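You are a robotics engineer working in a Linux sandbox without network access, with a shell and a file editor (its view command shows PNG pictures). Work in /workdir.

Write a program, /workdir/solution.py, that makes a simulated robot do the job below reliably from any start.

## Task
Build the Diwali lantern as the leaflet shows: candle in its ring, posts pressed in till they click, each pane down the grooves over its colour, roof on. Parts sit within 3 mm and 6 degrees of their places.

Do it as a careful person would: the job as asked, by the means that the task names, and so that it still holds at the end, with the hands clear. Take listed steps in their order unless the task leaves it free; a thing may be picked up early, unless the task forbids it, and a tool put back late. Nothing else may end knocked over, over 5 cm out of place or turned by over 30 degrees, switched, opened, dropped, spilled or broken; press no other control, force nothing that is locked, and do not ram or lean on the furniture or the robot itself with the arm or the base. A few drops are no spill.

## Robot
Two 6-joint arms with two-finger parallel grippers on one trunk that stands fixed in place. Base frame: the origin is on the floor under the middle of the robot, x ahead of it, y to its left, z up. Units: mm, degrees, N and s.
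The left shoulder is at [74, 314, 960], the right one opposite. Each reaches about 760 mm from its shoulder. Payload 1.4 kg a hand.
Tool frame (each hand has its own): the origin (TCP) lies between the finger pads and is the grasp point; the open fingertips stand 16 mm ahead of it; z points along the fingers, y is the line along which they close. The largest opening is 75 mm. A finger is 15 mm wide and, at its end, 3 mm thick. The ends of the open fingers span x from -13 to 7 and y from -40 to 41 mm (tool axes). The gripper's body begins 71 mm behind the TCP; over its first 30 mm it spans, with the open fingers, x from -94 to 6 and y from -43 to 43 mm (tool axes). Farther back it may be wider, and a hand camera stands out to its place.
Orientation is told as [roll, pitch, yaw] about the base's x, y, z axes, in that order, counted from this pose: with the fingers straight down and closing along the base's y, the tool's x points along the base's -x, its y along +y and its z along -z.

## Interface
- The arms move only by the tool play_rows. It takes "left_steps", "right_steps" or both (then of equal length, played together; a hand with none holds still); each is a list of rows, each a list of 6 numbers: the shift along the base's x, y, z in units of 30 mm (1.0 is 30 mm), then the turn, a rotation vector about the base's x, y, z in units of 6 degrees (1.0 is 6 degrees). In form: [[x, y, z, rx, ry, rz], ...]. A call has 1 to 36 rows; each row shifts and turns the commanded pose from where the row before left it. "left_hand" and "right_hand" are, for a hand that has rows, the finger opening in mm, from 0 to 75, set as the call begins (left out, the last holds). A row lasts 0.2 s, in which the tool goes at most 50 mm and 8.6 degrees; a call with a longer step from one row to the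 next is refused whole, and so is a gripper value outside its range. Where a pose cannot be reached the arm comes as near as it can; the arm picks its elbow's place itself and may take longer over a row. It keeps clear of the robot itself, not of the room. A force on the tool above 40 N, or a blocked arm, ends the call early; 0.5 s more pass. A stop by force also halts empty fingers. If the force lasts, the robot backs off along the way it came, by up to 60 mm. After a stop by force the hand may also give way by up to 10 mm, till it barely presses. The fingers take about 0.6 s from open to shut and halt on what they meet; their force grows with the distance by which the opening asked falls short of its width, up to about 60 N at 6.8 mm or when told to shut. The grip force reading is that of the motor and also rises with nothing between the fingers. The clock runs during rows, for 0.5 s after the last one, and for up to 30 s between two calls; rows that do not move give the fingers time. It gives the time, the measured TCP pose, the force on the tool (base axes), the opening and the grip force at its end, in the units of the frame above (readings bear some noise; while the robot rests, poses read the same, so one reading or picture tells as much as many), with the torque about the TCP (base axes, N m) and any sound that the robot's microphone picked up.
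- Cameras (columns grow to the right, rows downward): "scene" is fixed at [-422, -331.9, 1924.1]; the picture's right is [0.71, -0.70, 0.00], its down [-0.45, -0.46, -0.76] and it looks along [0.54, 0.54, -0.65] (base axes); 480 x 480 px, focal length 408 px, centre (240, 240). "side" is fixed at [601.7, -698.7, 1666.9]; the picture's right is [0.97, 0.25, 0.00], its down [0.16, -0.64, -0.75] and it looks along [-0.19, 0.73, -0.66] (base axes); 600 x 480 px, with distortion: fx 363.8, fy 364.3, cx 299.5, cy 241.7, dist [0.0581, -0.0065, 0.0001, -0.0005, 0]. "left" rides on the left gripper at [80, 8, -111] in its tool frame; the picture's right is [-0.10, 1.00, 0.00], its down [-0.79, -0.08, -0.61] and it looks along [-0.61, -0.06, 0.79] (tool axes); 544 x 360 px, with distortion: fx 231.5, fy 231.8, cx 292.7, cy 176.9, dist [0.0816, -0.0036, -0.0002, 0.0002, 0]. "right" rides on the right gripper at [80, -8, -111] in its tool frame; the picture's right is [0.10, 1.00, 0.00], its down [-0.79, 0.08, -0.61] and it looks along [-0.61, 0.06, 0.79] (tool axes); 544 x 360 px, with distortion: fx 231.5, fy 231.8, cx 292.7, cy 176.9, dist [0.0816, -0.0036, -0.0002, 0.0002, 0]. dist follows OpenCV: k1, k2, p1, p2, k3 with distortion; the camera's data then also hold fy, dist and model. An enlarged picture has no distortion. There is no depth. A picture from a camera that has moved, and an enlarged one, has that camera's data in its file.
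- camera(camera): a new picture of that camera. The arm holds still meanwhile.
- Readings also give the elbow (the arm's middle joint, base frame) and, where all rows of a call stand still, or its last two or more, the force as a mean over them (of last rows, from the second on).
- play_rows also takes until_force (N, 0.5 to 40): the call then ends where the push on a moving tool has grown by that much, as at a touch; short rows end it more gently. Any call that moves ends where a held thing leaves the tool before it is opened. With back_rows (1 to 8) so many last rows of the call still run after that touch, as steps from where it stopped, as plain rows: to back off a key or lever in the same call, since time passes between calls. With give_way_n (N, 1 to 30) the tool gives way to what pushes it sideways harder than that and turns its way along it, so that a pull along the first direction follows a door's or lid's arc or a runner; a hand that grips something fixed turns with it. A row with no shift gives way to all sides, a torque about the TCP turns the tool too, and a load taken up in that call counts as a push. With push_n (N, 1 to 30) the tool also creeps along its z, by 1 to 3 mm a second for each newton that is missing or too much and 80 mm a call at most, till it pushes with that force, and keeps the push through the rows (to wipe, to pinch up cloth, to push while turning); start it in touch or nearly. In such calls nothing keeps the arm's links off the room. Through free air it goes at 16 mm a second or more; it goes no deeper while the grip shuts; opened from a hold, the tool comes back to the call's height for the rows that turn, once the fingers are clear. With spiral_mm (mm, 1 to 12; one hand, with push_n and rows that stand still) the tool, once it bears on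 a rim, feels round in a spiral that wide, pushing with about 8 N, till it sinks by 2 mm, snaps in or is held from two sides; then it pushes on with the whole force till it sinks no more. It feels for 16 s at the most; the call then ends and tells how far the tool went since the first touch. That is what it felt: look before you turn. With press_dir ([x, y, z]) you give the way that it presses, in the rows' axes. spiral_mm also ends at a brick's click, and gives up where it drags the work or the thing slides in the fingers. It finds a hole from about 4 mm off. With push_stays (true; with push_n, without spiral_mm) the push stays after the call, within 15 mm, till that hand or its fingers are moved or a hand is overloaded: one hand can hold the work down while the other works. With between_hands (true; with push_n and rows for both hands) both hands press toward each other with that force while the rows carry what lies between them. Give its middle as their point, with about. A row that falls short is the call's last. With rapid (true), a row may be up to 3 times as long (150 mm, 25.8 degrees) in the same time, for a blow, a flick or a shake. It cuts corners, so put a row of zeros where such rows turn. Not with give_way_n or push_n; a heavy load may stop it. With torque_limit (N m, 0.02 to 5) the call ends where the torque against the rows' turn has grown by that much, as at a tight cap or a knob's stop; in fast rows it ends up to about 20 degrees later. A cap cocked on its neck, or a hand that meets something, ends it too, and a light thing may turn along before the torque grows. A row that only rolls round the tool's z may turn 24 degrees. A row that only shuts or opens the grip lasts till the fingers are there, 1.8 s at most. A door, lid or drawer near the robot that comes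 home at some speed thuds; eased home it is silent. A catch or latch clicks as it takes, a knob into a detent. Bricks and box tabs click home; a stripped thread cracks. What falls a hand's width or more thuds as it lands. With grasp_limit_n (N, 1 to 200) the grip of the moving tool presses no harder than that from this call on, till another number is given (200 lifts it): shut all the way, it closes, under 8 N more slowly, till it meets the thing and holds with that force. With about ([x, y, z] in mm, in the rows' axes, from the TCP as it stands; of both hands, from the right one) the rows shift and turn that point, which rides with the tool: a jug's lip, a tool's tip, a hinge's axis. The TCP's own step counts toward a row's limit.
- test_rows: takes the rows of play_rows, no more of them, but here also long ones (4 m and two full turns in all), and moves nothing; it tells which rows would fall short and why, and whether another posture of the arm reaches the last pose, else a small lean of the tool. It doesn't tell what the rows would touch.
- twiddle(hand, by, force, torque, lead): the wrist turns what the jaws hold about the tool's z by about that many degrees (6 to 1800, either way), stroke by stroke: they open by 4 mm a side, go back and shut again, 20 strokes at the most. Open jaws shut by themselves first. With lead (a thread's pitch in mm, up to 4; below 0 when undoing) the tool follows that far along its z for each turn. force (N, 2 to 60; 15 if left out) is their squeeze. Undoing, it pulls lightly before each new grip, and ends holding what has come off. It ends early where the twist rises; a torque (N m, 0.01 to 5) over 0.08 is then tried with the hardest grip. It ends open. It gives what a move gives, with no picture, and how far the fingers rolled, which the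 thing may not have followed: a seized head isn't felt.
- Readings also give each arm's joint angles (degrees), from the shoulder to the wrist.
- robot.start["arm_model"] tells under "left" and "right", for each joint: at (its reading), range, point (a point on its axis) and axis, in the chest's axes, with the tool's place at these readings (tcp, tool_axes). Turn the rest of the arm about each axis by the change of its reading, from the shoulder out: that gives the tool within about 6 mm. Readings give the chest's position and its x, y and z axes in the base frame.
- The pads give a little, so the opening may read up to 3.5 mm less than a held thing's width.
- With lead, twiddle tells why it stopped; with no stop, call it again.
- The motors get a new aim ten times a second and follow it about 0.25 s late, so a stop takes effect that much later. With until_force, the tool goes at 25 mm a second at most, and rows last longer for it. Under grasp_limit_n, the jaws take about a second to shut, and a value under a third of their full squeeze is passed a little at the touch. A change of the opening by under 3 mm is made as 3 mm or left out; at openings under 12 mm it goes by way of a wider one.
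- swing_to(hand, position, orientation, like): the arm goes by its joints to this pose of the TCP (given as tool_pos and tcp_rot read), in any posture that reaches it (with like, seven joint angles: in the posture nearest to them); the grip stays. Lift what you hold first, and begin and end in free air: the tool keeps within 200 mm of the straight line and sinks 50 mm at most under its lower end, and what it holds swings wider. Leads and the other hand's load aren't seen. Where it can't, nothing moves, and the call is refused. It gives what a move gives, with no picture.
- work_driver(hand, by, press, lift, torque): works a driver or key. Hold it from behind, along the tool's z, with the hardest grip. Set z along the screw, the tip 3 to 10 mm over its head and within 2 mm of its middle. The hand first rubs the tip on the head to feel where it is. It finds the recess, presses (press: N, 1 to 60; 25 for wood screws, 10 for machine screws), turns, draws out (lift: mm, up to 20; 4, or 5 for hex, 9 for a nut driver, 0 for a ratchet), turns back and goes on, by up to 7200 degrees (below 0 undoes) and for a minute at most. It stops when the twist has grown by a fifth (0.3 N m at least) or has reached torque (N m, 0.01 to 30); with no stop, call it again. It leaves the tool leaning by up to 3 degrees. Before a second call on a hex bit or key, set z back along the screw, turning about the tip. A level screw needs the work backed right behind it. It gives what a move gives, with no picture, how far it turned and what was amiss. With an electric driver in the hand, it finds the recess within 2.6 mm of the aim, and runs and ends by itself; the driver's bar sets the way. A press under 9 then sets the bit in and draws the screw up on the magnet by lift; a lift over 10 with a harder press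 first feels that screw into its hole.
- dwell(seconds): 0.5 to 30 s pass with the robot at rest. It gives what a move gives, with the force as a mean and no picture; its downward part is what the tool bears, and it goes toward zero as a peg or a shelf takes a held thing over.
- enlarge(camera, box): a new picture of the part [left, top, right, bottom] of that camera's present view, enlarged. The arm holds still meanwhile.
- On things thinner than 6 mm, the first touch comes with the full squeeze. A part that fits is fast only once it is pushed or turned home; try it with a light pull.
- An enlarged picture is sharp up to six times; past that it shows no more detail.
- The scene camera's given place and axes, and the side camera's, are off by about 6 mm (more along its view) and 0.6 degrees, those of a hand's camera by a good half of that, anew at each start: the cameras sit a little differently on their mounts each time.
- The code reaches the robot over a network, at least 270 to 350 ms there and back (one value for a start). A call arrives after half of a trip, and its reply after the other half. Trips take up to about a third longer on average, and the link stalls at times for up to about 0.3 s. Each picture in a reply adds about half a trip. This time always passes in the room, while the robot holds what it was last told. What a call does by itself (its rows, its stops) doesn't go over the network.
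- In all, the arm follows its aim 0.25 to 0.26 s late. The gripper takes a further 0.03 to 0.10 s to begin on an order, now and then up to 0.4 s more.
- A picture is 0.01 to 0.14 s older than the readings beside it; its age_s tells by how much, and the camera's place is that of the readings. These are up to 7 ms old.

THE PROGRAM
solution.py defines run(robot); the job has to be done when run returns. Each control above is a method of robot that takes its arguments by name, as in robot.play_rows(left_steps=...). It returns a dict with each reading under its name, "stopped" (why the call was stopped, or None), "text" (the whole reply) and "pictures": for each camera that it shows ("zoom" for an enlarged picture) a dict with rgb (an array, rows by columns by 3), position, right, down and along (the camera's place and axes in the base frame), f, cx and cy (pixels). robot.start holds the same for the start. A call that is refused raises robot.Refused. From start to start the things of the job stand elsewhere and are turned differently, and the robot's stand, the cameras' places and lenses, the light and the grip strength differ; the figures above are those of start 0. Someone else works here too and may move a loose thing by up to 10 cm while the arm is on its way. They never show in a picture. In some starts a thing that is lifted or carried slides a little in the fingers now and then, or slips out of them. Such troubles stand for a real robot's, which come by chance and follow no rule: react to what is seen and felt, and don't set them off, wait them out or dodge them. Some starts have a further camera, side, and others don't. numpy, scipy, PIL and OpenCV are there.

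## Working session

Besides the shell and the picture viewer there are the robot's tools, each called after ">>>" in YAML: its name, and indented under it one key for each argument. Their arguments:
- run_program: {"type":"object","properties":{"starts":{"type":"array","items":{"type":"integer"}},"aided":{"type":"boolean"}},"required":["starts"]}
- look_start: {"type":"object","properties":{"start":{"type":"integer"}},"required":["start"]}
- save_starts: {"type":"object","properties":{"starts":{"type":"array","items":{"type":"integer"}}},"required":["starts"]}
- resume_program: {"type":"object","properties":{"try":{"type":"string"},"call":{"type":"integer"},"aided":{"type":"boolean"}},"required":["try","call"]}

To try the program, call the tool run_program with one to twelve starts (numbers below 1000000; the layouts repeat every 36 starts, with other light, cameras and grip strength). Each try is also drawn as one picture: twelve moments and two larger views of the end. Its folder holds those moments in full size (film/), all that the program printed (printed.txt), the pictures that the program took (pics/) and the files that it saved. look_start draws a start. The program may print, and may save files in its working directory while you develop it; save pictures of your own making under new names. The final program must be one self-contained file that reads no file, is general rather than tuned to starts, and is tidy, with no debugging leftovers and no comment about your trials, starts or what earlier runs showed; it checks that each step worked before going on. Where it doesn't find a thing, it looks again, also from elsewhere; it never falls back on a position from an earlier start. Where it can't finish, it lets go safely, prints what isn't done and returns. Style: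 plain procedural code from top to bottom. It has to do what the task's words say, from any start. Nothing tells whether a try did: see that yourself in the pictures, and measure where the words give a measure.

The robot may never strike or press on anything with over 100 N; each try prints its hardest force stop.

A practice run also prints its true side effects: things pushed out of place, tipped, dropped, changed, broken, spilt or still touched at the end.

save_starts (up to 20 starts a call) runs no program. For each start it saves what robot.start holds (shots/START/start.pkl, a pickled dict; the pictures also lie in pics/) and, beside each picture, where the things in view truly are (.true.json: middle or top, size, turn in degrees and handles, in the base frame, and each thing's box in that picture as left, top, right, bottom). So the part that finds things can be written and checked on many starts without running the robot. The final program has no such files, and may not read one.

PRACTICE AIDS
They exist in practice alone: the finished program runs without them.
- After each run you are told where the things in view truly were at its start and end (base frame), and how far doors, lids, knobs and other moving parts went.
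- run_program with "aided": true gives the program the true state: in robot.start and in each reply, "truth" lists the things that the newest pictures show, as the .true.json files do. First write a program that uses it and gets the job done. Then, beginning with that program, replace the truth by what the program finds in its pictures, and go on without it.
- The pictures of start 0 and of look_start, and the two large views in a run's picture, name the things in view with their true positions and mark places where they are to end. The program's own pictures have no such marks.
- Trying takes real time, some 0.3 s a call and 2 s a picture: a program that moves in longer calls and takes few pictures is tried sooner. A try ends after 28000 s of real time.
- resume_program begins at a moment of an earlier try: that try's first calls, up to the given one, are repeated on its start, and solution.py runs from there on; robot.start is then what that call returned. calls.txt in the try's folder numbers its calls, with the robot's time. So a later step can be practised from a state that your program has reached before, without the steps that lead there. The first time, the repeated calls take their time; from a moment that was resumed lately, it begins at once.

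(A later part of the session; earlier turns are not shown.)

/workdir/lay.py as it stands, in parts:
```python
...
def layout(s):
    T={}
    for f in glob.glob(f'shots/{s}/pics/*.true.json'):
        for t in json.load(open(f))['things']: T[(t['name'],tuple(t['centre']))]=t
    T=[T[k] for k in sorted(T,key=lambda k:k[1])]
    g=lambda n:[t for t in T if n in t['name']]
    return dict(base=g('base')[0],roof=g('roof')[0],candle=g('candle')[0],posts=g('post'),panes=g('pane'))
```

View /workdir/v/a.png

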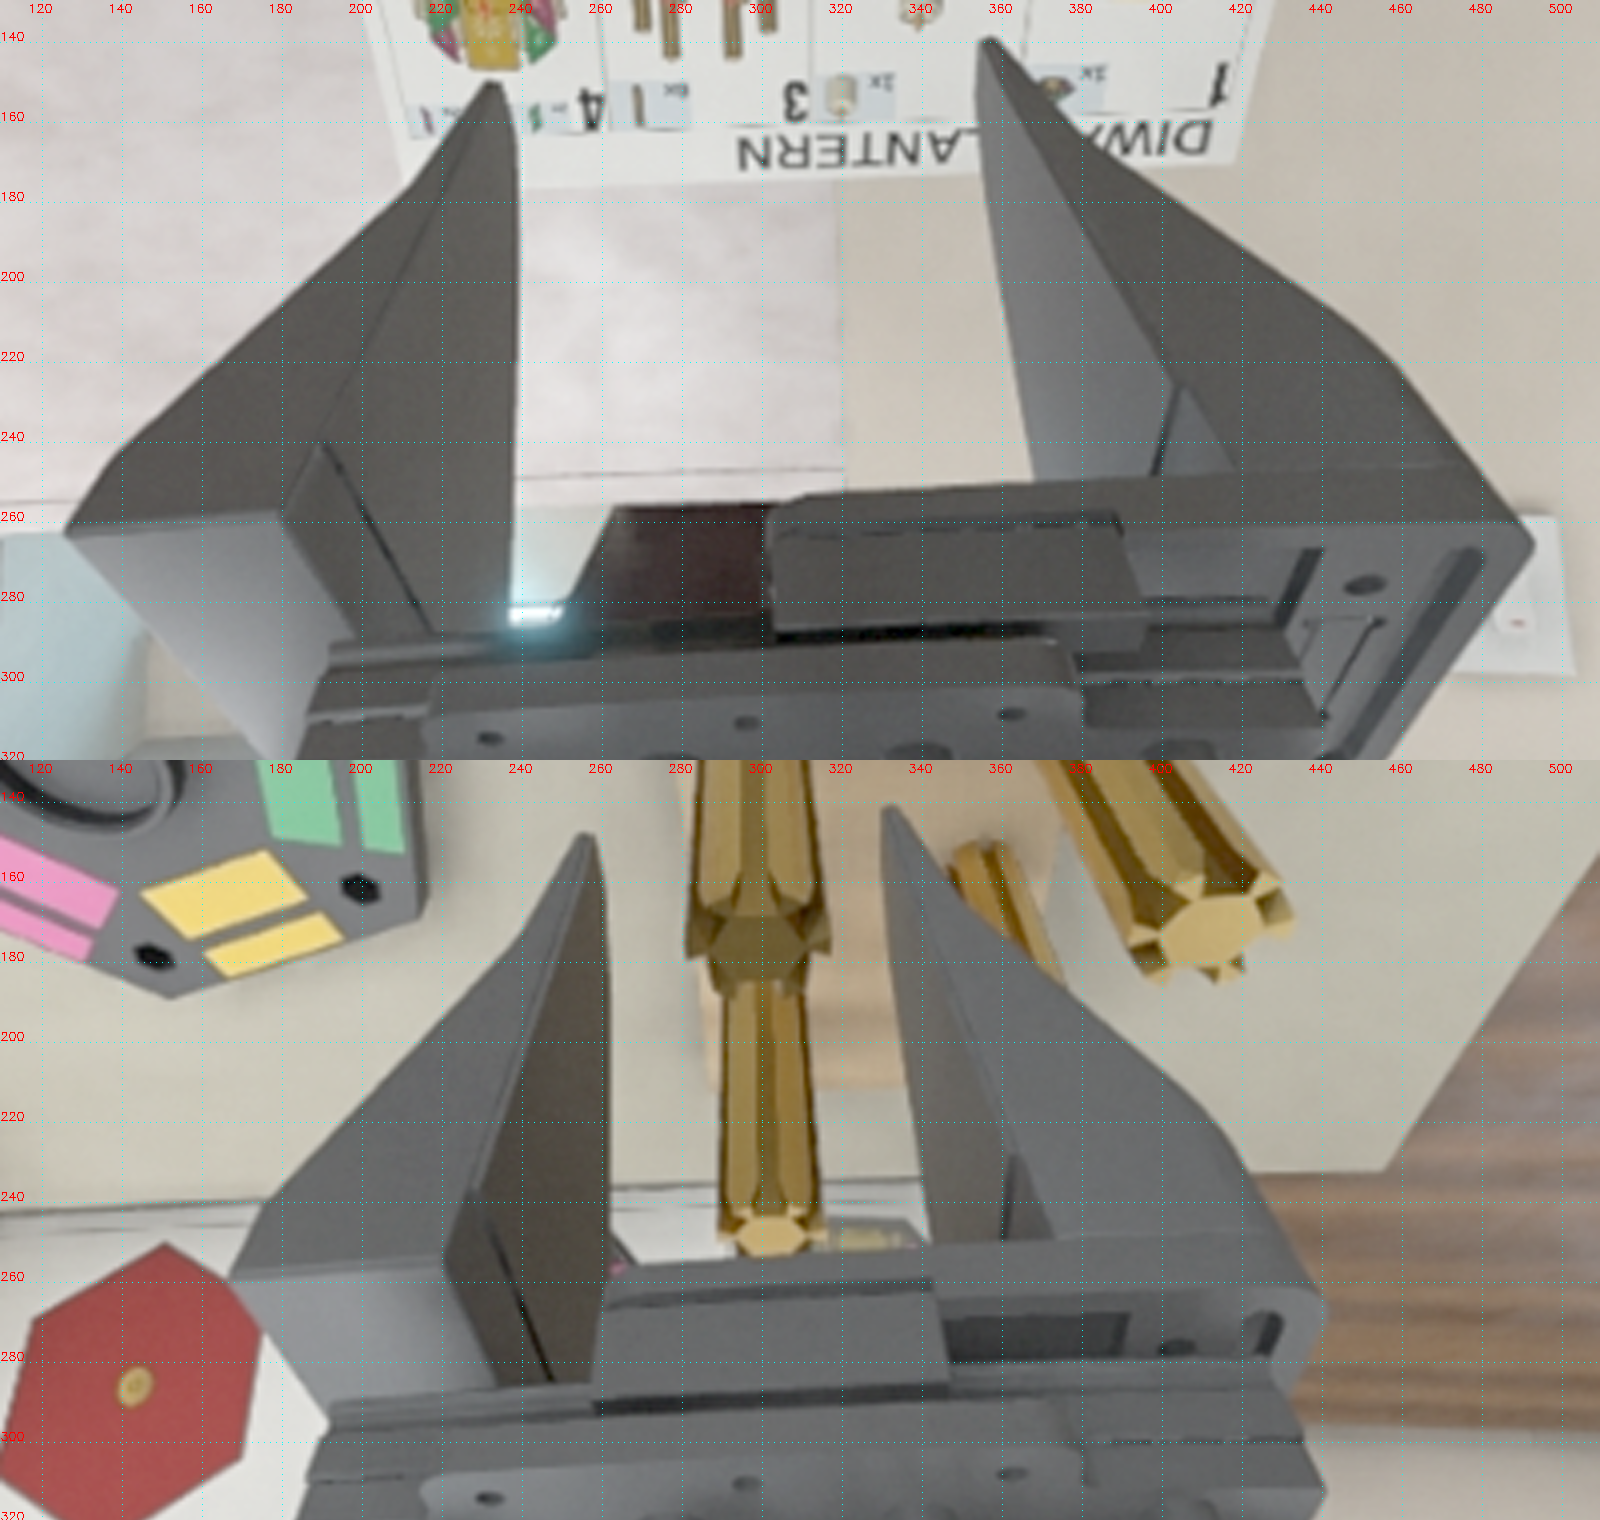

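```bash
cd /workdir && ls && cat kin.py && cat lib1.py && cat dev.py && cat basefit.py && cat lay.py
```

```text
basefit.py
dev.py
kin.py
lay.py
lib0.py
lib1.py
mont.py
pics
runs
shots
solution.py
start0
t1.py
t10.py
t11.py
t2.py
t3.py
t4.py
t5.py
t6.py
t7.py
t8.py
t9.py
v
import numpy as np
from scipy.spatial.transform import Rotation as Rot
R0=np.diag([-1.,1,-1])
def rot(rpy): return Rot.from_euler('xyz',rpy,degrees=True).as_matrix()@R0
def rx(a): a=np.radians(a); c,s=np.cos(a),np.sin(a); return np.array([[1,0,0],[0,c,-s],[0,s,c]])
def ry(a): a=np.radians(a); c,s=np.cos(a),np.sin(a); return np.array([[c,0,s],[0,1,0],[-s,0,c]])
def rz(a): a=np.radians(a); c,s=np.cos(a),np.sin(a); return np.array([[c,-s,0],[s,c,0],[0,0,1]])
SIDE={'left':1,'right':-1}
def fk(h,q):
    R=rz(q[0]); p=np.array([60.,300*SIDE[h],960])+R@[20,0,0]
    R=R@ry(q[1]); p=p+R@[0,0,264]
    R=R@ry(q[2]); p=p+R@[245,0,60]
    R=R@ry(q[3]); p=p+R@[74,0,0]
    R=R@rz(q[4])@rx(q[5]); p=p+R@[166.3,0,-44]
    return p,R@ry(90)
def ik(h,p,R):
    W=p-R@[44,0,166.3]-[60,300*SIDE[h],960]
    a=np.degrees(np.arctan2(W[1],W[0])); M=rz(-a)@R@ry(-90)
    phi=np.degrees(np.arctan2(-M[2,0],M[0,0])); y=np.degrees(np.arcsin(np.clip(M[1,0],-1,1)))
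    N=rz(-y)@ry(-phi)@M; r=np.degrees(np.arctan2(N[2,1],N[1,1]))
    x=np.hypot(W[0],W[1])-20-74*np.cos(np.radians(phi)); z=W[2]+74*np.sin(np.radians(phi))
    L=np.hypot(245,60); d=np.hypot(x,z); c=(264**2+d*d-L*L)/(2*264*d)
    if abs(c)>1: return None
    s=np.degrees(np.arctan2(x,z)-np.arccos(c)); ex=x-264*np.sin(np.radians(s)); ez=z-264*np.cos(np.radians(s))
    f=np.degrees(np.arctan2(-ez,ex)+np.arctan2(60,245))
    return np.array([a,s,f-s,phi-f,y,r])
def joints(h,j):
    s=SIDE[h]; return np.array([-s*j[0],j[1],j[3]-90,j[4],s*(j[5]-90),-s*j[6]])
def qf(h,r): return ik(h,np.array(r[h+'_tool_pos'],float),rot(r[h+'_tcp_rot']))
import pickle,time
LOG=[]; CMD={}
def play(robot,h,poses,tag='',**kw):
    for i in range(0,len(poses),36):
        p,R=CMD[h]; rows=[]
        for p1,R1 in poses[i:i+36]:
            rows.append(list((p1-p)/30)+list(Rot.from_matrix(R1@R.T).as_rotvec(degrees=True)/6)); p,R=p1,R1
        CMD[h]=(p,R)
        r=robot.play_rows(**{h+'_steps':rows},**kw)
        LOG.append(dict(tag=tag,h=h,cmd=CMD[h],r={k:v for k,v in r.items() if k not in('pictures',)}))
    return r
def line(h,p,R,step=35):
    p0,Ra=CMD[h]; p=np.array(p,float); w=Rot.from_matrix(R@Ra.T).as_rotvec(degrees=True)
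    n=int(max(1,np.ceil(np.linalg.norm(p-p0)/step),np.ceil(np.linalg.norm(w)/7)))
    return [(p0+(p-p0)*k/n,Rot.from_rotvec(w*k/n,degrees=True).as_matrix()@Ra) for k in range(1,n+1)]
def jline(h,p,R):
    q0=ik(h,*CMD[h]); q1=ik(h,np.array(p,float),R); n=int(max(1,np.ceil(np.abs(q1-q0).sum()/8),np.ceil(np.linalg.norm(p-CMD[h][0])/30)))
    return [fk(h,q0+(q1-q0)*k/n) for k in range(1,n+1)]
def feas(h,p,R):
    q=ik(h,np.array(p,float),R)
    return q is not None and q[2]>-62 and abs(q[3])<84 and abs(q[4])<80 and abs(q[5])<112
def camof(h,p,R):
    s=SIDE[h]; return p+R@[80,8*s,-111], R@np.array([[-.1*s,1,0],[-.79,-.08*s,-.61],[-.61,-.06*s,.79]]).T
def zoom(robot,h,P,rad,tag=''):
    r=LOG[-1]['r']; C,Rc=camof(h,np.array(r[h+'_tool_pos']),rot(r[h+'_tcp_rot'])); c=(np.array(P)-C)@Rc
    x=c[:2]/c[2]; x=x*(1+.08*x@x); u,v=x*231.5+[285,178]; half=min(170,max(30,rad*231.5/c[2]))
    u=np.clip(u,half*1.5,544-half*1.5); v=np.clip(v,half,360-half)
    z=robot.enlarge(camera=h,box=[int(u-half*1.5),int(v-half),int(u+half*1.5),int(v+half)])
    LOG.append(dict(tag=tag,h=h,cmd=CMD[h],r=r,pic=z['pictures']['zoom'],truth=z.get('truth')))
    return z
def begin(robot):
    for h in SIDE: CMD[h]=(np.array(robot.start[h+'_tool_pos'],float),rot(robot.start[h+'_tcp_rot']))
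    LOG.append(dict(tag='start',r={k:v for k,v in robot.start.items() if k!='pictures'}))
def things(r,n): return sorted([t for t in r['truth'] if n in t['name']],key=lambda t:t['centre'])
DQ={'left':np.zeros(6),'right':np.zeros(6)}
def now(h): 
    r=[l for l in LOG if 'r' in l][-1]['r']; return fk(h,qf(h,r)+DQ[h])
def goto(robot,h,p,R,fix=2,j=False,step=35,dz=0,**kw):
    qt=ik(h,np.array(p,float)+[0,0,dz],R)
    if qt is None: print('unreachable',h,p); return
    qt=qt-DQ[h]; P=fk(h,qt); path=jline(h,*P) if j else line(h,*P,step)
    r=play(robot,h,path,**kw)
    for i in range(fix):
        e=qt-qf(h,r); r=play(robot,h,line(h,*fk(h,ik(h,*CMD[h])+e)))
    if r['stopped'] or 'reach' in r['text']: print(h,p,r['stopped'],[x for x in r['text'].split('\n') if 'reach' in x])
    return r
def grip(robot,h,w,**kw):
    r=play(robot,h,[CMD[h]]*4,**{h+'_hand':w},**kw); return r
def snap(robot,h):
    z=robot.camera(camera=h); LOG.append(dict(tag='wide',h=h,cmd=CMD.get(h),r=LOG[-1]['r'],pic=z['pictures'][h],truth=z.get('truth'))); return z
def ori(psi,th): return rz(psi)@ry(-th)@R0
import numpy as np, cv2, json, pickle
from scipy.optimize import least_squares
from scipy.spatial.transform import Rotation as Rot
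from scipy.ndimage import map_coordinates
def load(f):
    f=f.replace('.png','')
    im=cv2.cvtColor(cv2.imread(f+'.png'),cv2.COLOR_BGR2RGB); j=json.load(open(f+'.json')); j['rgb']=im; return j
def RC(p):
    R=np.array([p['right'],p['down'],p['along']],float).T; u,_,v=np.linalg.svd(R); return u@v, np.array(p['position'],float)
def proj(p,R,C,P):
    c=(np.asarray(P,float)-C)@R; x=c[...,0]/c[...,2]; y=c[...,1]/c[...,2]
    if 'dist' in p:
        k1,k2,p1,p2,k3=p['dist']; r=x*x+y*y; s=1+r*(k1+r*(k2+r*k3))
        x,y=x*s+2*p1*x*y+p2*(r+2*x*x), y*s+p1*(r+2*y*y)+2*p2*x*y
    return np.stack([p['cx']+p['f']*x,p['cy']+p.get('fy',p['f'])*y],-1)
def rz(a):
    a=np.radians(a); return np.array([[np.cos(a),-np.sin(a),0],[np.sin(a),np.cos(a),0],[0,0,1]])
def sample(img,uv): return map_coordinates(img,[uv[...,1],uv[...,0]],order=1,mode='constant',cval=np.nan)
def save(f,im): cv2.imwrite(f,cv2.cvtColor(np.clip(im,0,255).astype(np.uint8),cv2.COLOR_RGB2BGR))
from dev import *
ZB=767.
RECTS=((39.55,56.39),(61.99,72.01)); HW=19.65
def patch_edges():
    P=[];N=[];K=[]
    for k in range(6):
        M=rz(60*k)
        for a,b in RECTS:
            for t in np.linspace(-.85,.85,12):
                P+= [M@[a,t*HW,0],M@[b,t*HW,0]]; N+=[M@[-1,0,0],M@[1,0,0]]; K+=[k,k]
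            for t in np.linspace(.2,.8,5):
                P+= [M@[a+(b-a)*t,HW,0],M@[a+(b-a)*t,-HW,0]]; N+=[M@[0,1,0],M@[0,-1,0]]; K+=[k,k]
    return np.array(P),np.array(N),np.array(K)
EP,EN,EK=patch_edges()
def topdown(p,R,C,z,x0,x1,y0,y1,s):
    X,Y=np.meshgrid(np.arange(x0,x1,s),np.arange(y0,y1,s),indexing='ij'); P=np.dstack([X,Y,X*0+z])
    c=(P-C)@R; ok=(c[...,2]>20)&(np.hypot(c[...,0],c[...,1])<1.6*c[...,2])
    uv=proj(p,R,C,P).astype(np.float32); uv[~ok]=-10
    H,W=p['rgb'].shape[:2]; ok&=(uv[...,0]>=0)&(uv[...,0]<W-1)&(uv[...,1]>=0)&(uv[...,1]<H-1)
    return cv2.remap(p['rgb'],uv[...,0],uv[...,1],cv2.INTER_LINEAR).astype(np.float32),ok
def coarse(p,R,C):
    im,ok=topdown(p,R,C,ZB,120,760,-400,400,2.)
    mx=im.max(2); ch=mx-im.min(2); ref=np.percentile(p['rgb'].max(2),85)
    col=(np.clip((ch/(mx+5)-.3)/.1,0,1)*np.clip((mx/ref-.4)/.1,0,1)*ok).astype(np.float32)
    dark=(np.clip((.55-mx/ref)/.1,0,1)*(1-col)*np.clip((.45-ch/(mx+5))/.1,0,1)*ok).astype(np.float32)
    X,Y=np.meshgrid(np.arange(-88,89,2.),np.arange(-88,89,2.),indexing='ij'); best=(-1,)
    for yaw in range(0,60,4):
        a=(np.degrees(np.arctan2(Y,X))-yaw+30)%60-30; r=np.hypot(X,Y); u=r*np.cos(np.radians(a)); v=abs(r*np.sin(np.radians(a)))
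        tc=((v<HW)&(((u>39.5)&(u<56.4))|((u>62)&(u<72)))).astype(np.float32); td=((u<73.5)&(tc==0)).astype(np.float32)
        a=cv2.filter2D(col,-1,tc/tc.sum()-td/td.sum(),borderType=0); b=cv2.filter2D(dark,-1,td/td.sum()-tc/tc.sum(),borderType=0)
        sc=np.minimum(a,b); i=np.unravel_index(sc.argmax(),sc.shape)
        if sc[i]>best[0]: best=(sc[i],120+2*i[0],-400+2*i[1],yaw)
    return best
def refine(p,R,C,rngs=(5,4,3,2,1.5,1.5),sig=(5,20)):
    im=p['rgb'].astype(float); I=im.max(2); Ch=I-im.min(2); R0,C0=R,C
    for rng in rngs:
        s=np.linspace(-rng-1,rng+1,int(2*(rng+1)/.125)+1); uv=proj(p,R,C,EP[:,None]+s[None,:,None]*EN[:,None])
        v=np.nan_to_num(sample(I,uv)); c=np.nan_to_num(sample(Ch,uv)); k=8
        g=(v[:,:-2*k]-v[:,2*k:])*(c[:,:-2*k]>.3*v[:,:-2*k])*(v[:,2*k:]<.62*v[:,:-2*k])*(v[:,2*k:]>3)
        gs=cv2.blur(g,(7,1)); j=gs.argmax(1); idx=np.arange(len(j)); ok=gs[idx,j]>25
        w=v[idx[:,None],j[:,None]+np.arange(2*k+1)]
        t=s[j]+(np.clip((w-w[:,-1:])/(w[:,:1]-w[:,-1:]+1e-6),0,1).sum(1)-.5)*.125
        q=proj(p,R,C,EP+t[:,None]*EN); d=proj(p,R,C,EP+np.cross(EN,[0,0,1]))-proj(p,R,C,EP); n=np.c_[-d[:,1],d[:,0]]; n/=np.linalg.norm(n,axis=1)[:,None]
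        px=p['f']/np.linalg.norm(EP-C,axis=1)
        def res(y):
            R1=Rot.from_rotvec(y[:3],degrees=True).as_matrix()@R
            return np.r_[(((proj(p,R1,C+y[3:],EP)-q)*n).sum(1)/px)[ok]/(rng*.1),Rot.from_matrix(R1@R0.T).as_rotvec(degrees=True)/sig[0],(C+y[3:]-C0)/sig[1]]
        r=least_squares(res,np.zeros(6),loss='soft_l1' if rng>2.5 else 'cauchy'); R=Rot.from_rotvec(r.x[:3],degrees=True).as_matrix()@R; C=C+r.x[3:]
    e=abs(r.fun[:-6])*rng*.1
    return R,C,(e<.3).sum(),np.median(e) if len(e) else 9
def find(p):
    R,C=RC(p); sc,x,y,yaw=coarse(p,R,C); M=rz(yaw)
    R1,C1,n,e=refine(p,M.T@R,M.T@(C-[x,y,ZB]))
    return sc,x,y,yaw,R1,C1,n,e
import json,glob,numpy as np
def layout(s):
    T={}
    for f in glob.glob(f'shots/{s}/pics/*.true.json'):
        for t in json.load(open(f))['things']: T[(t['name'],tuple(t['centre']))]=t
    T=[T[k] for k in sorted(T,key=lambda k:k[1])]
    g=lambda n:[t for t in T if n in t['name']]
    return dict(base=g('base')[0],roof=g('roof')[0],candle=g('candle')[0],posts=g('post'),panes=g('pane'))
```

View /workdir/start0/pics/000_side.png

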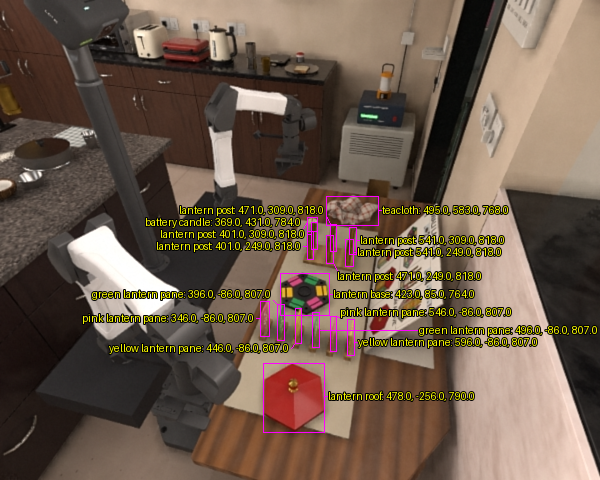

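```bash
cd /workdir && cat mont.py && ls runs runs/007_start6/pics | head -150 && python3 -c "
from lay import *
for s in range(36):
    L=layout(s)
    try: print(s,'base',L['base']['centre'],L['base'].get('turn_deg',L['base'].get('yaw')),'post0',L['posts'][0]['centre'],len(L['posts']),'pane0',L['panes'][0]['centre'],len(L['panes']),'candle',L['candle']['centre'],'roof',L['roof']['centre'])
    except Exception as e: print(s,e)
print(L['base'])
"
```

```text
import sys
from PIL import Image, ImageDraw
out=sys.argv[1]; cols=int(sys.argv[2]); sc=float(sys.argv[3]); fs=sys.argv[4:]
ims=[Image.open(f).convert('RGB') for f in fs]
ims=[i.resize((int(i.width*sc),int(i.height*sc)),Image.LANCZOS) for i in ims]
w=max(i.width for i in ims); h=max(i.height for i in ims)
W=Image.new('RGB',(w*cols,h*((len(ims)+cols-1)//cols)))
for k,i in enumerate(ims):
    W.paste(i,((k%cols)*w,(k//cols)*h)); ImageDraw.Draw(W).text(((k%cols)*w+3,(k//cols)*h+3),fs[k].split('/')[-1],fill=(0,255,255))
W.save(out)
runs:
003_start0
004_start0
005_start0
005_start4
006_start0
006_start19
006_start26
006_start6
007_start6

runs/007_start6/pics:
000_left.json
000_left.png
000_right.json
000_right.png
000_scene.json
000_scene.png
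000_side.json
000_side.png
005_zoom.json
005_zoom.png
006_zoom.json
006_zoom.png
007_zoom.json
007_zoom.png
012_right.json
012_right.png
014_right.json
014_right.png
017_right.json
017_right.png
018_zoom.json
018_zoom.png
019_zoom.json
019_zoom.png
024_right.json
024_right.png
030_zoom.json
030_zoom.png
036_right.json
036_right.png
039_right.json
039_right.png
042_right.json
042_right.png
045_left.json
045_left.png
046_zoom.json
046_zoom.png
047_zoom.json
047_zoom.png
049_zoom.json
049_zoom.png
051_zoom.json
051_zoom.png
054_zoom.json
054_zoom.png
055_zoom.json
055_zoom.png
067_zoom.json
067_zoom.png
068_zoom.json
068_zoom.png
069_zoom.json
069_zoom.png
074_left.json
074_left.png
076_left.json
076_left.png
079_left.json
079_left.png
081_zoom.json
081_zoom.png
082_zoom.json
082_zoom.png
086_right.json
086_right.png
087_zoom.json
087_zoom.png
088_zoom.json
088_zoom.png
0 base [423.0, 85.0, 764.0] -102.0 post0 [401.0, 249.0, 818.0] 6 pane0 [346.0, -86.0, 807.0] 6 candle [369.0, 431.0, 784.0] roof [478.0, -256.0, 790.0]
1 base [494.0, 148.0, 764.0] 93.0 post0 [401.0, 249.0, 818.0] 6 pane0 [346.0, -86.0, 807.0] 6 candle [393.0, 400.0, 784.0] roof [501.0, -252.0, 790.0]
2 base [445.0, 0.0, 764.0] -85.0 post0 [351.0, 99.0, 818.0] 6 pane0 [296.0, -236.0, 807.0] 6 candle [357.0, 238.0, 784.0] roof [458.0, -404.0, 790.0]
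3 base [320.0, 122.0, 764.0] -1.0 post0 [297.0, 247.0, 818.0] 6 pane0 [243.0, -88.0, 807.0] 6 candle [285.0, 410.0, 784.0] roof [378.0, -296.0, 790.0]
4 base [491.0, 10.0, 764.0] 180.0 post0 [401.0, 199.0, 818.0] 6 pane0 [346.0, -136.0, 807.0] 6 candle [387.0, 391.0, 784.0] roof [455.0, -289.0, 790.0]
5 base [467.0, -29.0, 764.0] -81.0 post0 [451.0, 149.0, 818.0] 6 pane0 [396.0, -186.0, 807.0] 6 candle [419.0, 323.0, 784.0] roof [554.0, -346.0, 790.0]
6 base [428.0, -64.0, 764.0] -63.0 post0 [401.0, 99.0, 818.0] 6 pane0 [346.0, -236.0, 807.0] 6 candle [369.0, 251.0, 784.0] roof [479.0, -376.0, 790.0]
7 base [417.0, -43.0, 764.0] 124.0 post0 [451.0, 99.0, 818.0] 6 pane0 [396.0, -236.0, 807.0] 6 candle [473.0, 226.0, 784.0] roof [508.0, -393.0, 790.0]
8 base [491.0, 90.0, 764.0] -94.0 post0 [449.0, 188.0, 818.0] 6 pane0 [394.0, -147.0, 807.0] 6 candle [476.0, 338.0, 784.0] roof [434.0, -329.0, 790.0]
9 base [478.0, -7.0, 764.0] 96.0 post0 [399.0, 94.0, 818.0] 6 pane0 [343.0, -240.0, 807.0] 6 candle [410.0, 223.0, 784.0] roof [407.0, -443.0, 790.0]
10 base [446.0, 73.0, 764.0] 0.0 post0 [451.0, 199.0, 818.0] 6 pane0 [396.0, -136.0, 807.0] 6 candle [424.0, 366.0, 784.0] roof [566.0, -294.0, 790.0]
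11 base [511.0, -8.0, 764.0] 88.0 post0 [397.0, 186.0, 818.0] 6 pane0 [344.0, -149.0, 807.0] 6 candle [362.0, 360.0, 784.0] roof [495.0, -282.0, 790.0]
12 base [504.0, 35.0, 764.0] 111.0 post0 [401.0, 199.0, 818.0] 6 pane0 [346.0, -136.0, 807.0] 6 candle [408.0, 379.0, 784.0] roof [353.0, -270.0, 790.0]
13 base [469.0, -84.0, 764.0] -50.0 post0 [451.0, 49.0, 818.0] 6 pane0 [396.0, -286.0, 807.0] 6 candle [485.0, 244.0, 784.0] roof [576.0, -467.0, 790.0]
14 base [424.0, 33.0, 764.0] -76.0 post0 [401.0, 149.0, 818.0] 6 pane0 [346.0, -186.0, 807.0] 6 candle [402.0, 285.0, 784.0] roof [510.0, -349.0, 790.0]
15 base [488.0, -95.0, 764.0] 131.0 post0 [451.0, 49.0, 818.0] 6 pane0 [396.0, -286.0, 807.0] 6 candle [489.0, 218.0, 784.0] roof [485.0, -492.0, 790.0]
16 base [355.0, -79.0, 764.0] -47.0 post0 [351.0, 49.0, 818.0] 6 pane0 [296.0, -286.0, 807.0] 6 candle [354.0, 171.0, 784.0] roof [408.0, -409.0, 790.0]
17 base [480.0, 84.0, 764.0] 98.0 post0 [401.0, 199.0, 818.0] 6 pane0 [346.0, -136.0, 807.0] 6 candle [420.0, 382.0, 784.0] roof [459.0, -345.0, 790.0]
18 base [454.0, 87.0, 764.0] 89.0 post0 [451.0, 199.0, 818.0] 6 pane0 [396.0, -136.0, 807.0] 6 candle [411.0, 382.0, 784.0] roof [403.0, -289.0, 790.0]
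19 base [322.0, -16.0, 764.0] 11.0 post0 [351.0, 149.0, 818.0] 6 pane0 [296.0, -186.0, 807.0] 6 candle [351.0, 310.0, 784.0] roof [434.0, -346.0, 790.0]
20 base [432.0, -17.0, 764.0] -23.0 post0 [451.0, 149.0, 818.0] 6 pane0 [396.0, -186.0, 807.0] 6 candle [423.0, 318.0, 784.0] roof [505.0, -381.0, 790.0]
21 base [309.0, 55.0, 764.0] 40.0 post0 [301.0, 199.0, 818.0] 6 pane0 [246.0, -136.0, 807.0] 6 candle [319.0, 371.0, 784.0] roof [296.0, -306.0, 790.0]
22 base [501.0, 100.0, 764.0] -96.0 post0 [451.0, 199.0, 818.0] 6 pane0 [396.0, -136.0, 807.0] 6 candle [433.0, 358.0, 784.0] roof [516.0, -297.0, 790.0]
23 base [399.0, 69.0, 764.0] 161.0 post0 [401.0, 199.0, 818.0] 6 pane0 [346.0, -136.0, 807.0] 6 candle [439.0, 377.0, 784.0] roof [501.0, -291.0, 790.0]
24 base [443.0, -54.0, 764.0] -85.0 post0 [351.0, 49.0, 818.0] 6 pane0 [296.0, -286.0, 807.0] 6 candle [348.0, 192.0, 784.0] roof [502.0, -432.0, 790.0]
25 base [526.0, 128.0, 764.0] 165.0 post0 [451.0, 249.0, 818.0] 6 pane0 [396.0, -86.0, 807.0] 6 candle [426.0, 408.0, 784.0] roof [469.0, -260.0, 790.0]
26 base [520.0, -14.0, 764.0] -172.0 post0 [401.0, 149.0, 818.0] 6 pane0 [346.0, -186.0, 807.0] 6 candle [398.0, 326.0, 784.0] roof [468.0, -364.0, 790.0]
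27 base [309.0, -75.0, 764.0] 17.0 post0 [301.0, 49.0, 818.0] 6 pane0 [248.0, -286.0, 807.0] 6 candle [271.0, 189.0, 784.0] roof [251.0, -474.0, 789.0]
28 base [416.0, 78.0, 764.0] -113.0 post0 [401.0, 199.0, 818.0] 6 pane0 [346.0, -136.0, 807.0] 6 candle [375.0, 328.0, 784.0] roof [542.0, -289.0, 790.0]
29 base [284.0, 68.0, 764.0] -56.0 post0 [301.0, 199.0, 818.0] 6 pane0 [246.0, -136.0, 807.0] 6 candle [267.0, 341.0, 784.0] roof [309.0, -330.0, 790.0]
30 base [481.0, -78.0, 764.0] 82.0 post0 [451.0, 49.0, 818.0] 6 pane0 [396.0, -286.0, 807.0] 6 candle [450.0, 222.0, 784.0] roof [532.0, -457.0, 790.0]
31 base [441.0, -64.0, 764.0] -153.0 post0 [401.0, 99.0, 818.0] 6 pane0 [346.0, -236.0, 807.0] 6 candle [386.0, 266.0, 784.0] roof [372.0, -441.0, 790.0]
32 base [323.0, 24.0, 764.0] -149.0 post0 [351.0, 149.0, 818.0] 6 pane0 [296.0, -186.0, 807.0] 6 candle [339.0, 292.0, 784.0] roof [394.0, -377.0, 790.0]
33 base [333.0, -50.0, 764.0] -125.0 post0 [351.0, 99.0, 818.0] 6 pane0 [296.0, -236.0, 807.0] 6 candle [357.0, 221.0, 784.0] roof [307.0, -413.0, 790.0]
34 base [457.0, 132.0, 764.0] 102.0 post0 [351.0, 249.0, 818.0] 6 pane0 [296.0, -86.0, 807.0] 6 candle [370.0, 389.0, 784.0] roof [446.0, -233.0, 790.0]
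35 base [450.0, 25.0, 764.0] -106.0 post0 [451.0, 199.0, 818.0] 6 pane0 [396.0, -136.0, 807.0] 6 candle [442.0, 331.0, 784.0] roof [438.0, -265.0, 790.0]
{'name': 'lantern base', 'centre': [450.0, 25.0, 764.0], 'size': [152.0, 171.0, 22.0], 'yaw': -106.0, 'tilt': 0, 'foot_top_z': [753.0, 775.0], 'box': [-2, 142, 108, 220]}
```

```bash
cd /workdir && P=runs/007_start6/pics && python3 mont.py v/a.png 3 1 $P/005_zoom.png $P/012_right.png $P/017_right.png $P/018_zoom.png $P/019_zoom.png $P/030_zoom.png $P/042_right.png $P/046_zoom.png $P/054_zoom.png $P/067_zoom.png $P/079_left.png $P/081_zoom.png; cat solution.py
```

```text
import numpy as np
from scipy.spatial.transform import Rotation as Rot
R0=np.diag([-1.,1,-1])
def rot(rpy): return Rot.from_euler('xyz',rpy,degrees=True).as_matrix()@R0
def rx(a): a=np.radians(a); c,s=np.cos(a),np.sin(a); return np.array([[1,0,0],[0,c,-s],[0,s,c]])
def ry(a): a=np.radians(a); c,s=np.cos(a),np.sin(a); return np.array([[c,0,s],[0,1,0],[-s,0,c]])
def rz(a): a=np.radians(a); c,s=np.cos(a),np.sin(a); return np.array([[c,-s,0],[s,c,0],[0,0,1]])
SIDE={'left':1,'right':-1}
def fk(h,q):
    R=rz(q[0]); p=np.array([60.,300*SIDE[h],960])+R@[20,0,0]
    R=R@ry(q[1]); p=p+R@[0,0,264]
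    R=R@ry(q[2]); p=p+R@[245,0,60]
    R=R@ry(q[3]); p=p+R@[74,0,0]
    R=R@rz(q[4])@rx(q[5]); p=p+R@[166.3,0,-44]
    return p,R@ry(90)
def ik(h,p,R):
    W=p-R@[44,0,166.3]-[60,300*SIDE[h],960]
    a=np.degrees(np.arctan2(W[1],W[0])); M=rz(-a)@R@ry(-90)
    phi=np.degrees(np.arctan2(-M[2,0],M[0,0])); y=np.degrees(np.arcsin(np.clip(M[1,0],-1,1)))
    N=rz(-y)@ry(-phi)@M; r=np.degrees(np.arctan2(N[2,1],N[1,1]))
    x=np.hypot(W[0],W[1])-20-74*np.cos(np.radians(phi)); z=W[2]+74*np.sin(np.radians(phi))
    L=np.hypot(245,60); d=np.hypot(x,z); c=(264**2+d*d-L*L)/(2*264*d)
    if abs(c)>1: return None
    s=np.degrees(np.arctan2(x,z)-np.arccos(c)); ex=x-264*np.sin(np.radians(s)); ez=z-264*np.cos(np.radians(s))
    f=np.degrees(np.arctan2(-ez,ex)+np.arctan2(60,245))
    return np.array([a,s,f-s,phi-f,y,r])
def joints(h,j):
    s=SIDE[h]; return np.array([-s*j[0],j[1],j[3]-90,j[4],s*(j[5]-90),-s*j[6]])
def qf(h,r): return ik(h,np.array(r[h+'_tool_pos'],float),rot(r[h+'_tcp_rot']))
import pickle,time
LOG=[]; CMD={}
def play(robot,h,poses,tag='',**kw):
    for i in range(0,len(poses),36):
        p,R=CMD[h]; rows=[]
        for p1,R1 in poses[i:i+36]:
            rows.append(list((p1-p)/30)+list(Rot.from_matrix(R1@R.T).as_rotvec(degrees=True)/6)); p,R=p1,R1
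        CMD[h]=(p,R)
        r=robot.play_rows(**{h+'_steps':rows},**kw)
        LOG.append(dict(tag=tag,h=h,cmd=CMD[h],r={k:v for k,v in r.items() if k not in('pictures',)}))
    return r
def line(h,p,R,step=35):
    p0,Ra=CMD[h]; p=np.array(p,float); w=Rot.from_matrix(R@Ra.T).as_rotvec(degrees=True)
    n=int(max(1,np.ceil(np.linalg.norm(p-p0)/step),np.ceil(np.linalg.norm(w)/7)))
    return [(p0+(p-p0)*k/n,Rot.from_rotvec(w*k/n,degrees=True).as_matrix()@Ra) for k in range(1,n+1)]
def jline(h,p,R):
    q0=ik(h,*CMD[h]); q1=ik(h,np.array(p,float),R); n=int(max(1,np.ceil(np.abs(q1-q0).sum()/8),np.ceil(np.linalg.norm(p-CMD[h][0])/30)))
    return [fk(h,q0+(q1-q0)*k/n) for k in range(1,n+1)]
def feas(h,p,R):
    q=ik(h,np.array(p,float),R)
    return q is not None and q[2]>-62 and abs(q[3])<84 and abs(q[4])<80 and abs(q[5])<112
def camof(h,p,R):
    s=SIDE[h]; return p+R@[80,8*s,-111], R@np.array([[-.1*s,1,0],[-.79,-.08*s,-.61],[-.61,-.06*s,.79]]).T
def zoom(robot,h,P,rad,tag=''):
    r=LOG[-1]['r']; C,Rc=camof(h,np.array(r[h+'_tool_pos']),rot(r[h+'_tcp_rot'])); c=(np.array(P)-C)@Rc
    x=c[:2]/c[2]; x=x*(1+.08*x@x); u,v=x*231.5+[285,178]; half=min(170,max(30,rad*231.5/c[2]))
    u=np.clip(u,half*1.5,544-half*1.5); v=np.clip(v,half,360-half)
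    z=robot.enlarge(camera=h,box=[int(u-half*1.5),int(v-half),int(u+half*1.5),int(v+half)])
    LOG.append(dict(tag=tag,h=h,cmd=CMD[h],r=r,pic=z['pictures']['zoom'],truth=z.get('truth')))
    return z
def begin(robot):
    for h in SIDE: CMD[h]=(np.array(robot.start[h+'_tool_pos'],float),rot(robot.start[h+'_tcp_rot']))
    LOG.append(dict(tag='start',r={k:v for k,v in robot.start.items() if k!='pictures'}))
def things(r,n): return sorted([t for t in r['truth'] if n in t['name']],key=lambda t:t['centre'])
DQ={'left':np.zeros(6),'right':np.zeros(6)}
def now(h): 
    r=[l for l in LOG if 'r' in l][-1]['r']; return fk(h,qf(h,r)+DQ[h])
def goto(robot,h,p,R,fix=2,j=False,step=35,dz=0,**kw):
    qt=ik(h,np.array(p,float)+[0,0,dz],R)
    if qt is None: print('unreachable',h,p); return
    qt=qt-DQ[h]; P=fk(h,qt); path=jline(h,*P) if j else line(h,*P,step)
    r=play(robot,h,path,**kw)
    for i in range(fix):
        e=qt-qf(h,r); r=play(robot,h,line(h,*fk(h,ik(h,*CMD[h])+e)))
    if r['stopped'] or 'reach' in r['text']: print(h,p,r['stopped'],[x for x in r['text'].split('\n') if 'reach' in x])
    return r
def grip(robot,h,w,**kw):
    r=play(robot,h,[CMD[h]]*4,**{h+'_hand':w},**kw); return r
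def snap(robot,h):
    z=robot.camera(camera=h); LOG.append(dict(tag='wide',h=h,cmd=CMD.get(h),r=LOG[-1]['r'],pic=z['pictures'][h],truth=z.get('truth'))); return z
def ori(psi,th): return rz(psi)@ry(-th)@R0
def run(robot):
  try:
    begin(robot)
    DQ['left']=np.array([-0.83,0.19,-0.97,0.33,2.82,-1.57]); DQ['right']=np.array([0.2,-0.26,-0.75,0.62,0.34,-1.22])
    L,Rt='left','right'
    goto(robot,L,[330,300,980],ori(0,10),0,True)
    goto(robot,Rt,[346,-236,900],ori(0,20),1,True)
    zoom(robot,Rt,[346,-236,820],70); zoom(robot,Rt,[346,-215,861],15); zoom(robot,Rt,[346,-215,765],20)
    goto(robot,Rt,[346,-236,846],ori(0,20),2,step=12)
    snap(robot,Rt)
    r=grip(robot,Rt,0,grasp_limit_n=25); print(r['right_grip_width'],r['right_grasp_force'])
    snap(robot,Rt)
    goto(robot,Rt,[346,-236,890],ori(0,20),0,step=8); snap(robot,Rt); zoom(robot,Rt,[346,-236,830],60); zoom(robot,Rt,[346,-215,797],15)
    goto(robot,Rt,[346,-236,846],ori(0,20),2,step=8); snap(robot,Rt)
    grip(robot,Rt,75)
    goto(robot,Rt,[346,-236,920],ori(0,20),0,step=12)
    goto(robot,Rt,[479,-376,880],ori(-10,20),1)
    zoom(robot,Rt,[479,-376,810],30)
    goto(robot,Rt,[479,-376,816],ori(-10,20),2,step=12)
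    r=grip(robot,Rt,0,grasp_limit_n=200); print(r['right_grip_width'],r['right_grasp_force'])
    snap(robot,Rt)
    goto(robot,Rt,[440,-376,980],ori(-10,20),0,step=20); snap(robot,Rt)
    goto(robot,Rt,[440,-170,1030],ori(50,85),0,True); snap(robot,Rt)
    goto(robot,L,[440,60,1080],ori(-70,45),0,True); snap(robot,L)
    zoom(robot,L,[480,-120,1030],100); zoom(robot,L,[480,-120,960],40)
    goto(robot,Rt,[440,-170,1030],ori(20,75),0,True); zoom(robot,L,[460,-170,1020],110);  zoom(robot,L,[330,-190,970],50)
    goto(robot,Rt,[440,-170,1030],ori(0,20),0,True); zoom(robot,L,[440,-170,1000],100);  zoom(robot,L,[330,-170,1100],60)
    goto(robot,Rt,[479,-376,900],ori(-10,20),0,True)
    goto(robot,Rt,[479,-376,817],ori(-10,20),1,step=12); grip(robot,Rt,75)
    goto(robot,Rt,[400,-376,980],ori(-10,20),0)
    goto(robot,L,[401,99,960],ori(-30,20),0,True,left_hand=45)
    goto(robot,L,[401,99,900],ori(-30,20),1)
    zoom(robot,L,[401,99,879],15); zoom(robot,L,[471,99,879],15); zoom(robot,L,[401,99,820],60)
    goto(robot,L,[401,99,850],ori(-30,20),2,step=12); snap(robot,L)
    r=grip(robot,L,0); print(r['left_grip_width'],r['left_grasp_force']); snap(robot,L)
    goto(robot,L,[401,99,900],ori(-30,20),0,step=8); snap(robot,L)
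    goto(robot,L,[401,0,930],ori(-30,20),0);  zoom(robot,L,[401,0,890],65);  zoom(robot,L,[401,0,840],15)
    goto(robot,L,[401,0,1000],ori(-30,20),0)
    goto(robot,Rt,[440,-50,960],ori(60,50),0,True); snap(robot,Rt); zoom(robot,Rt,[401,0,950],70); zoom(robot,Rt,[401,0,912],20)
  finally:
    pickle.dump(LOG,open('log.pkl','wb'))
```

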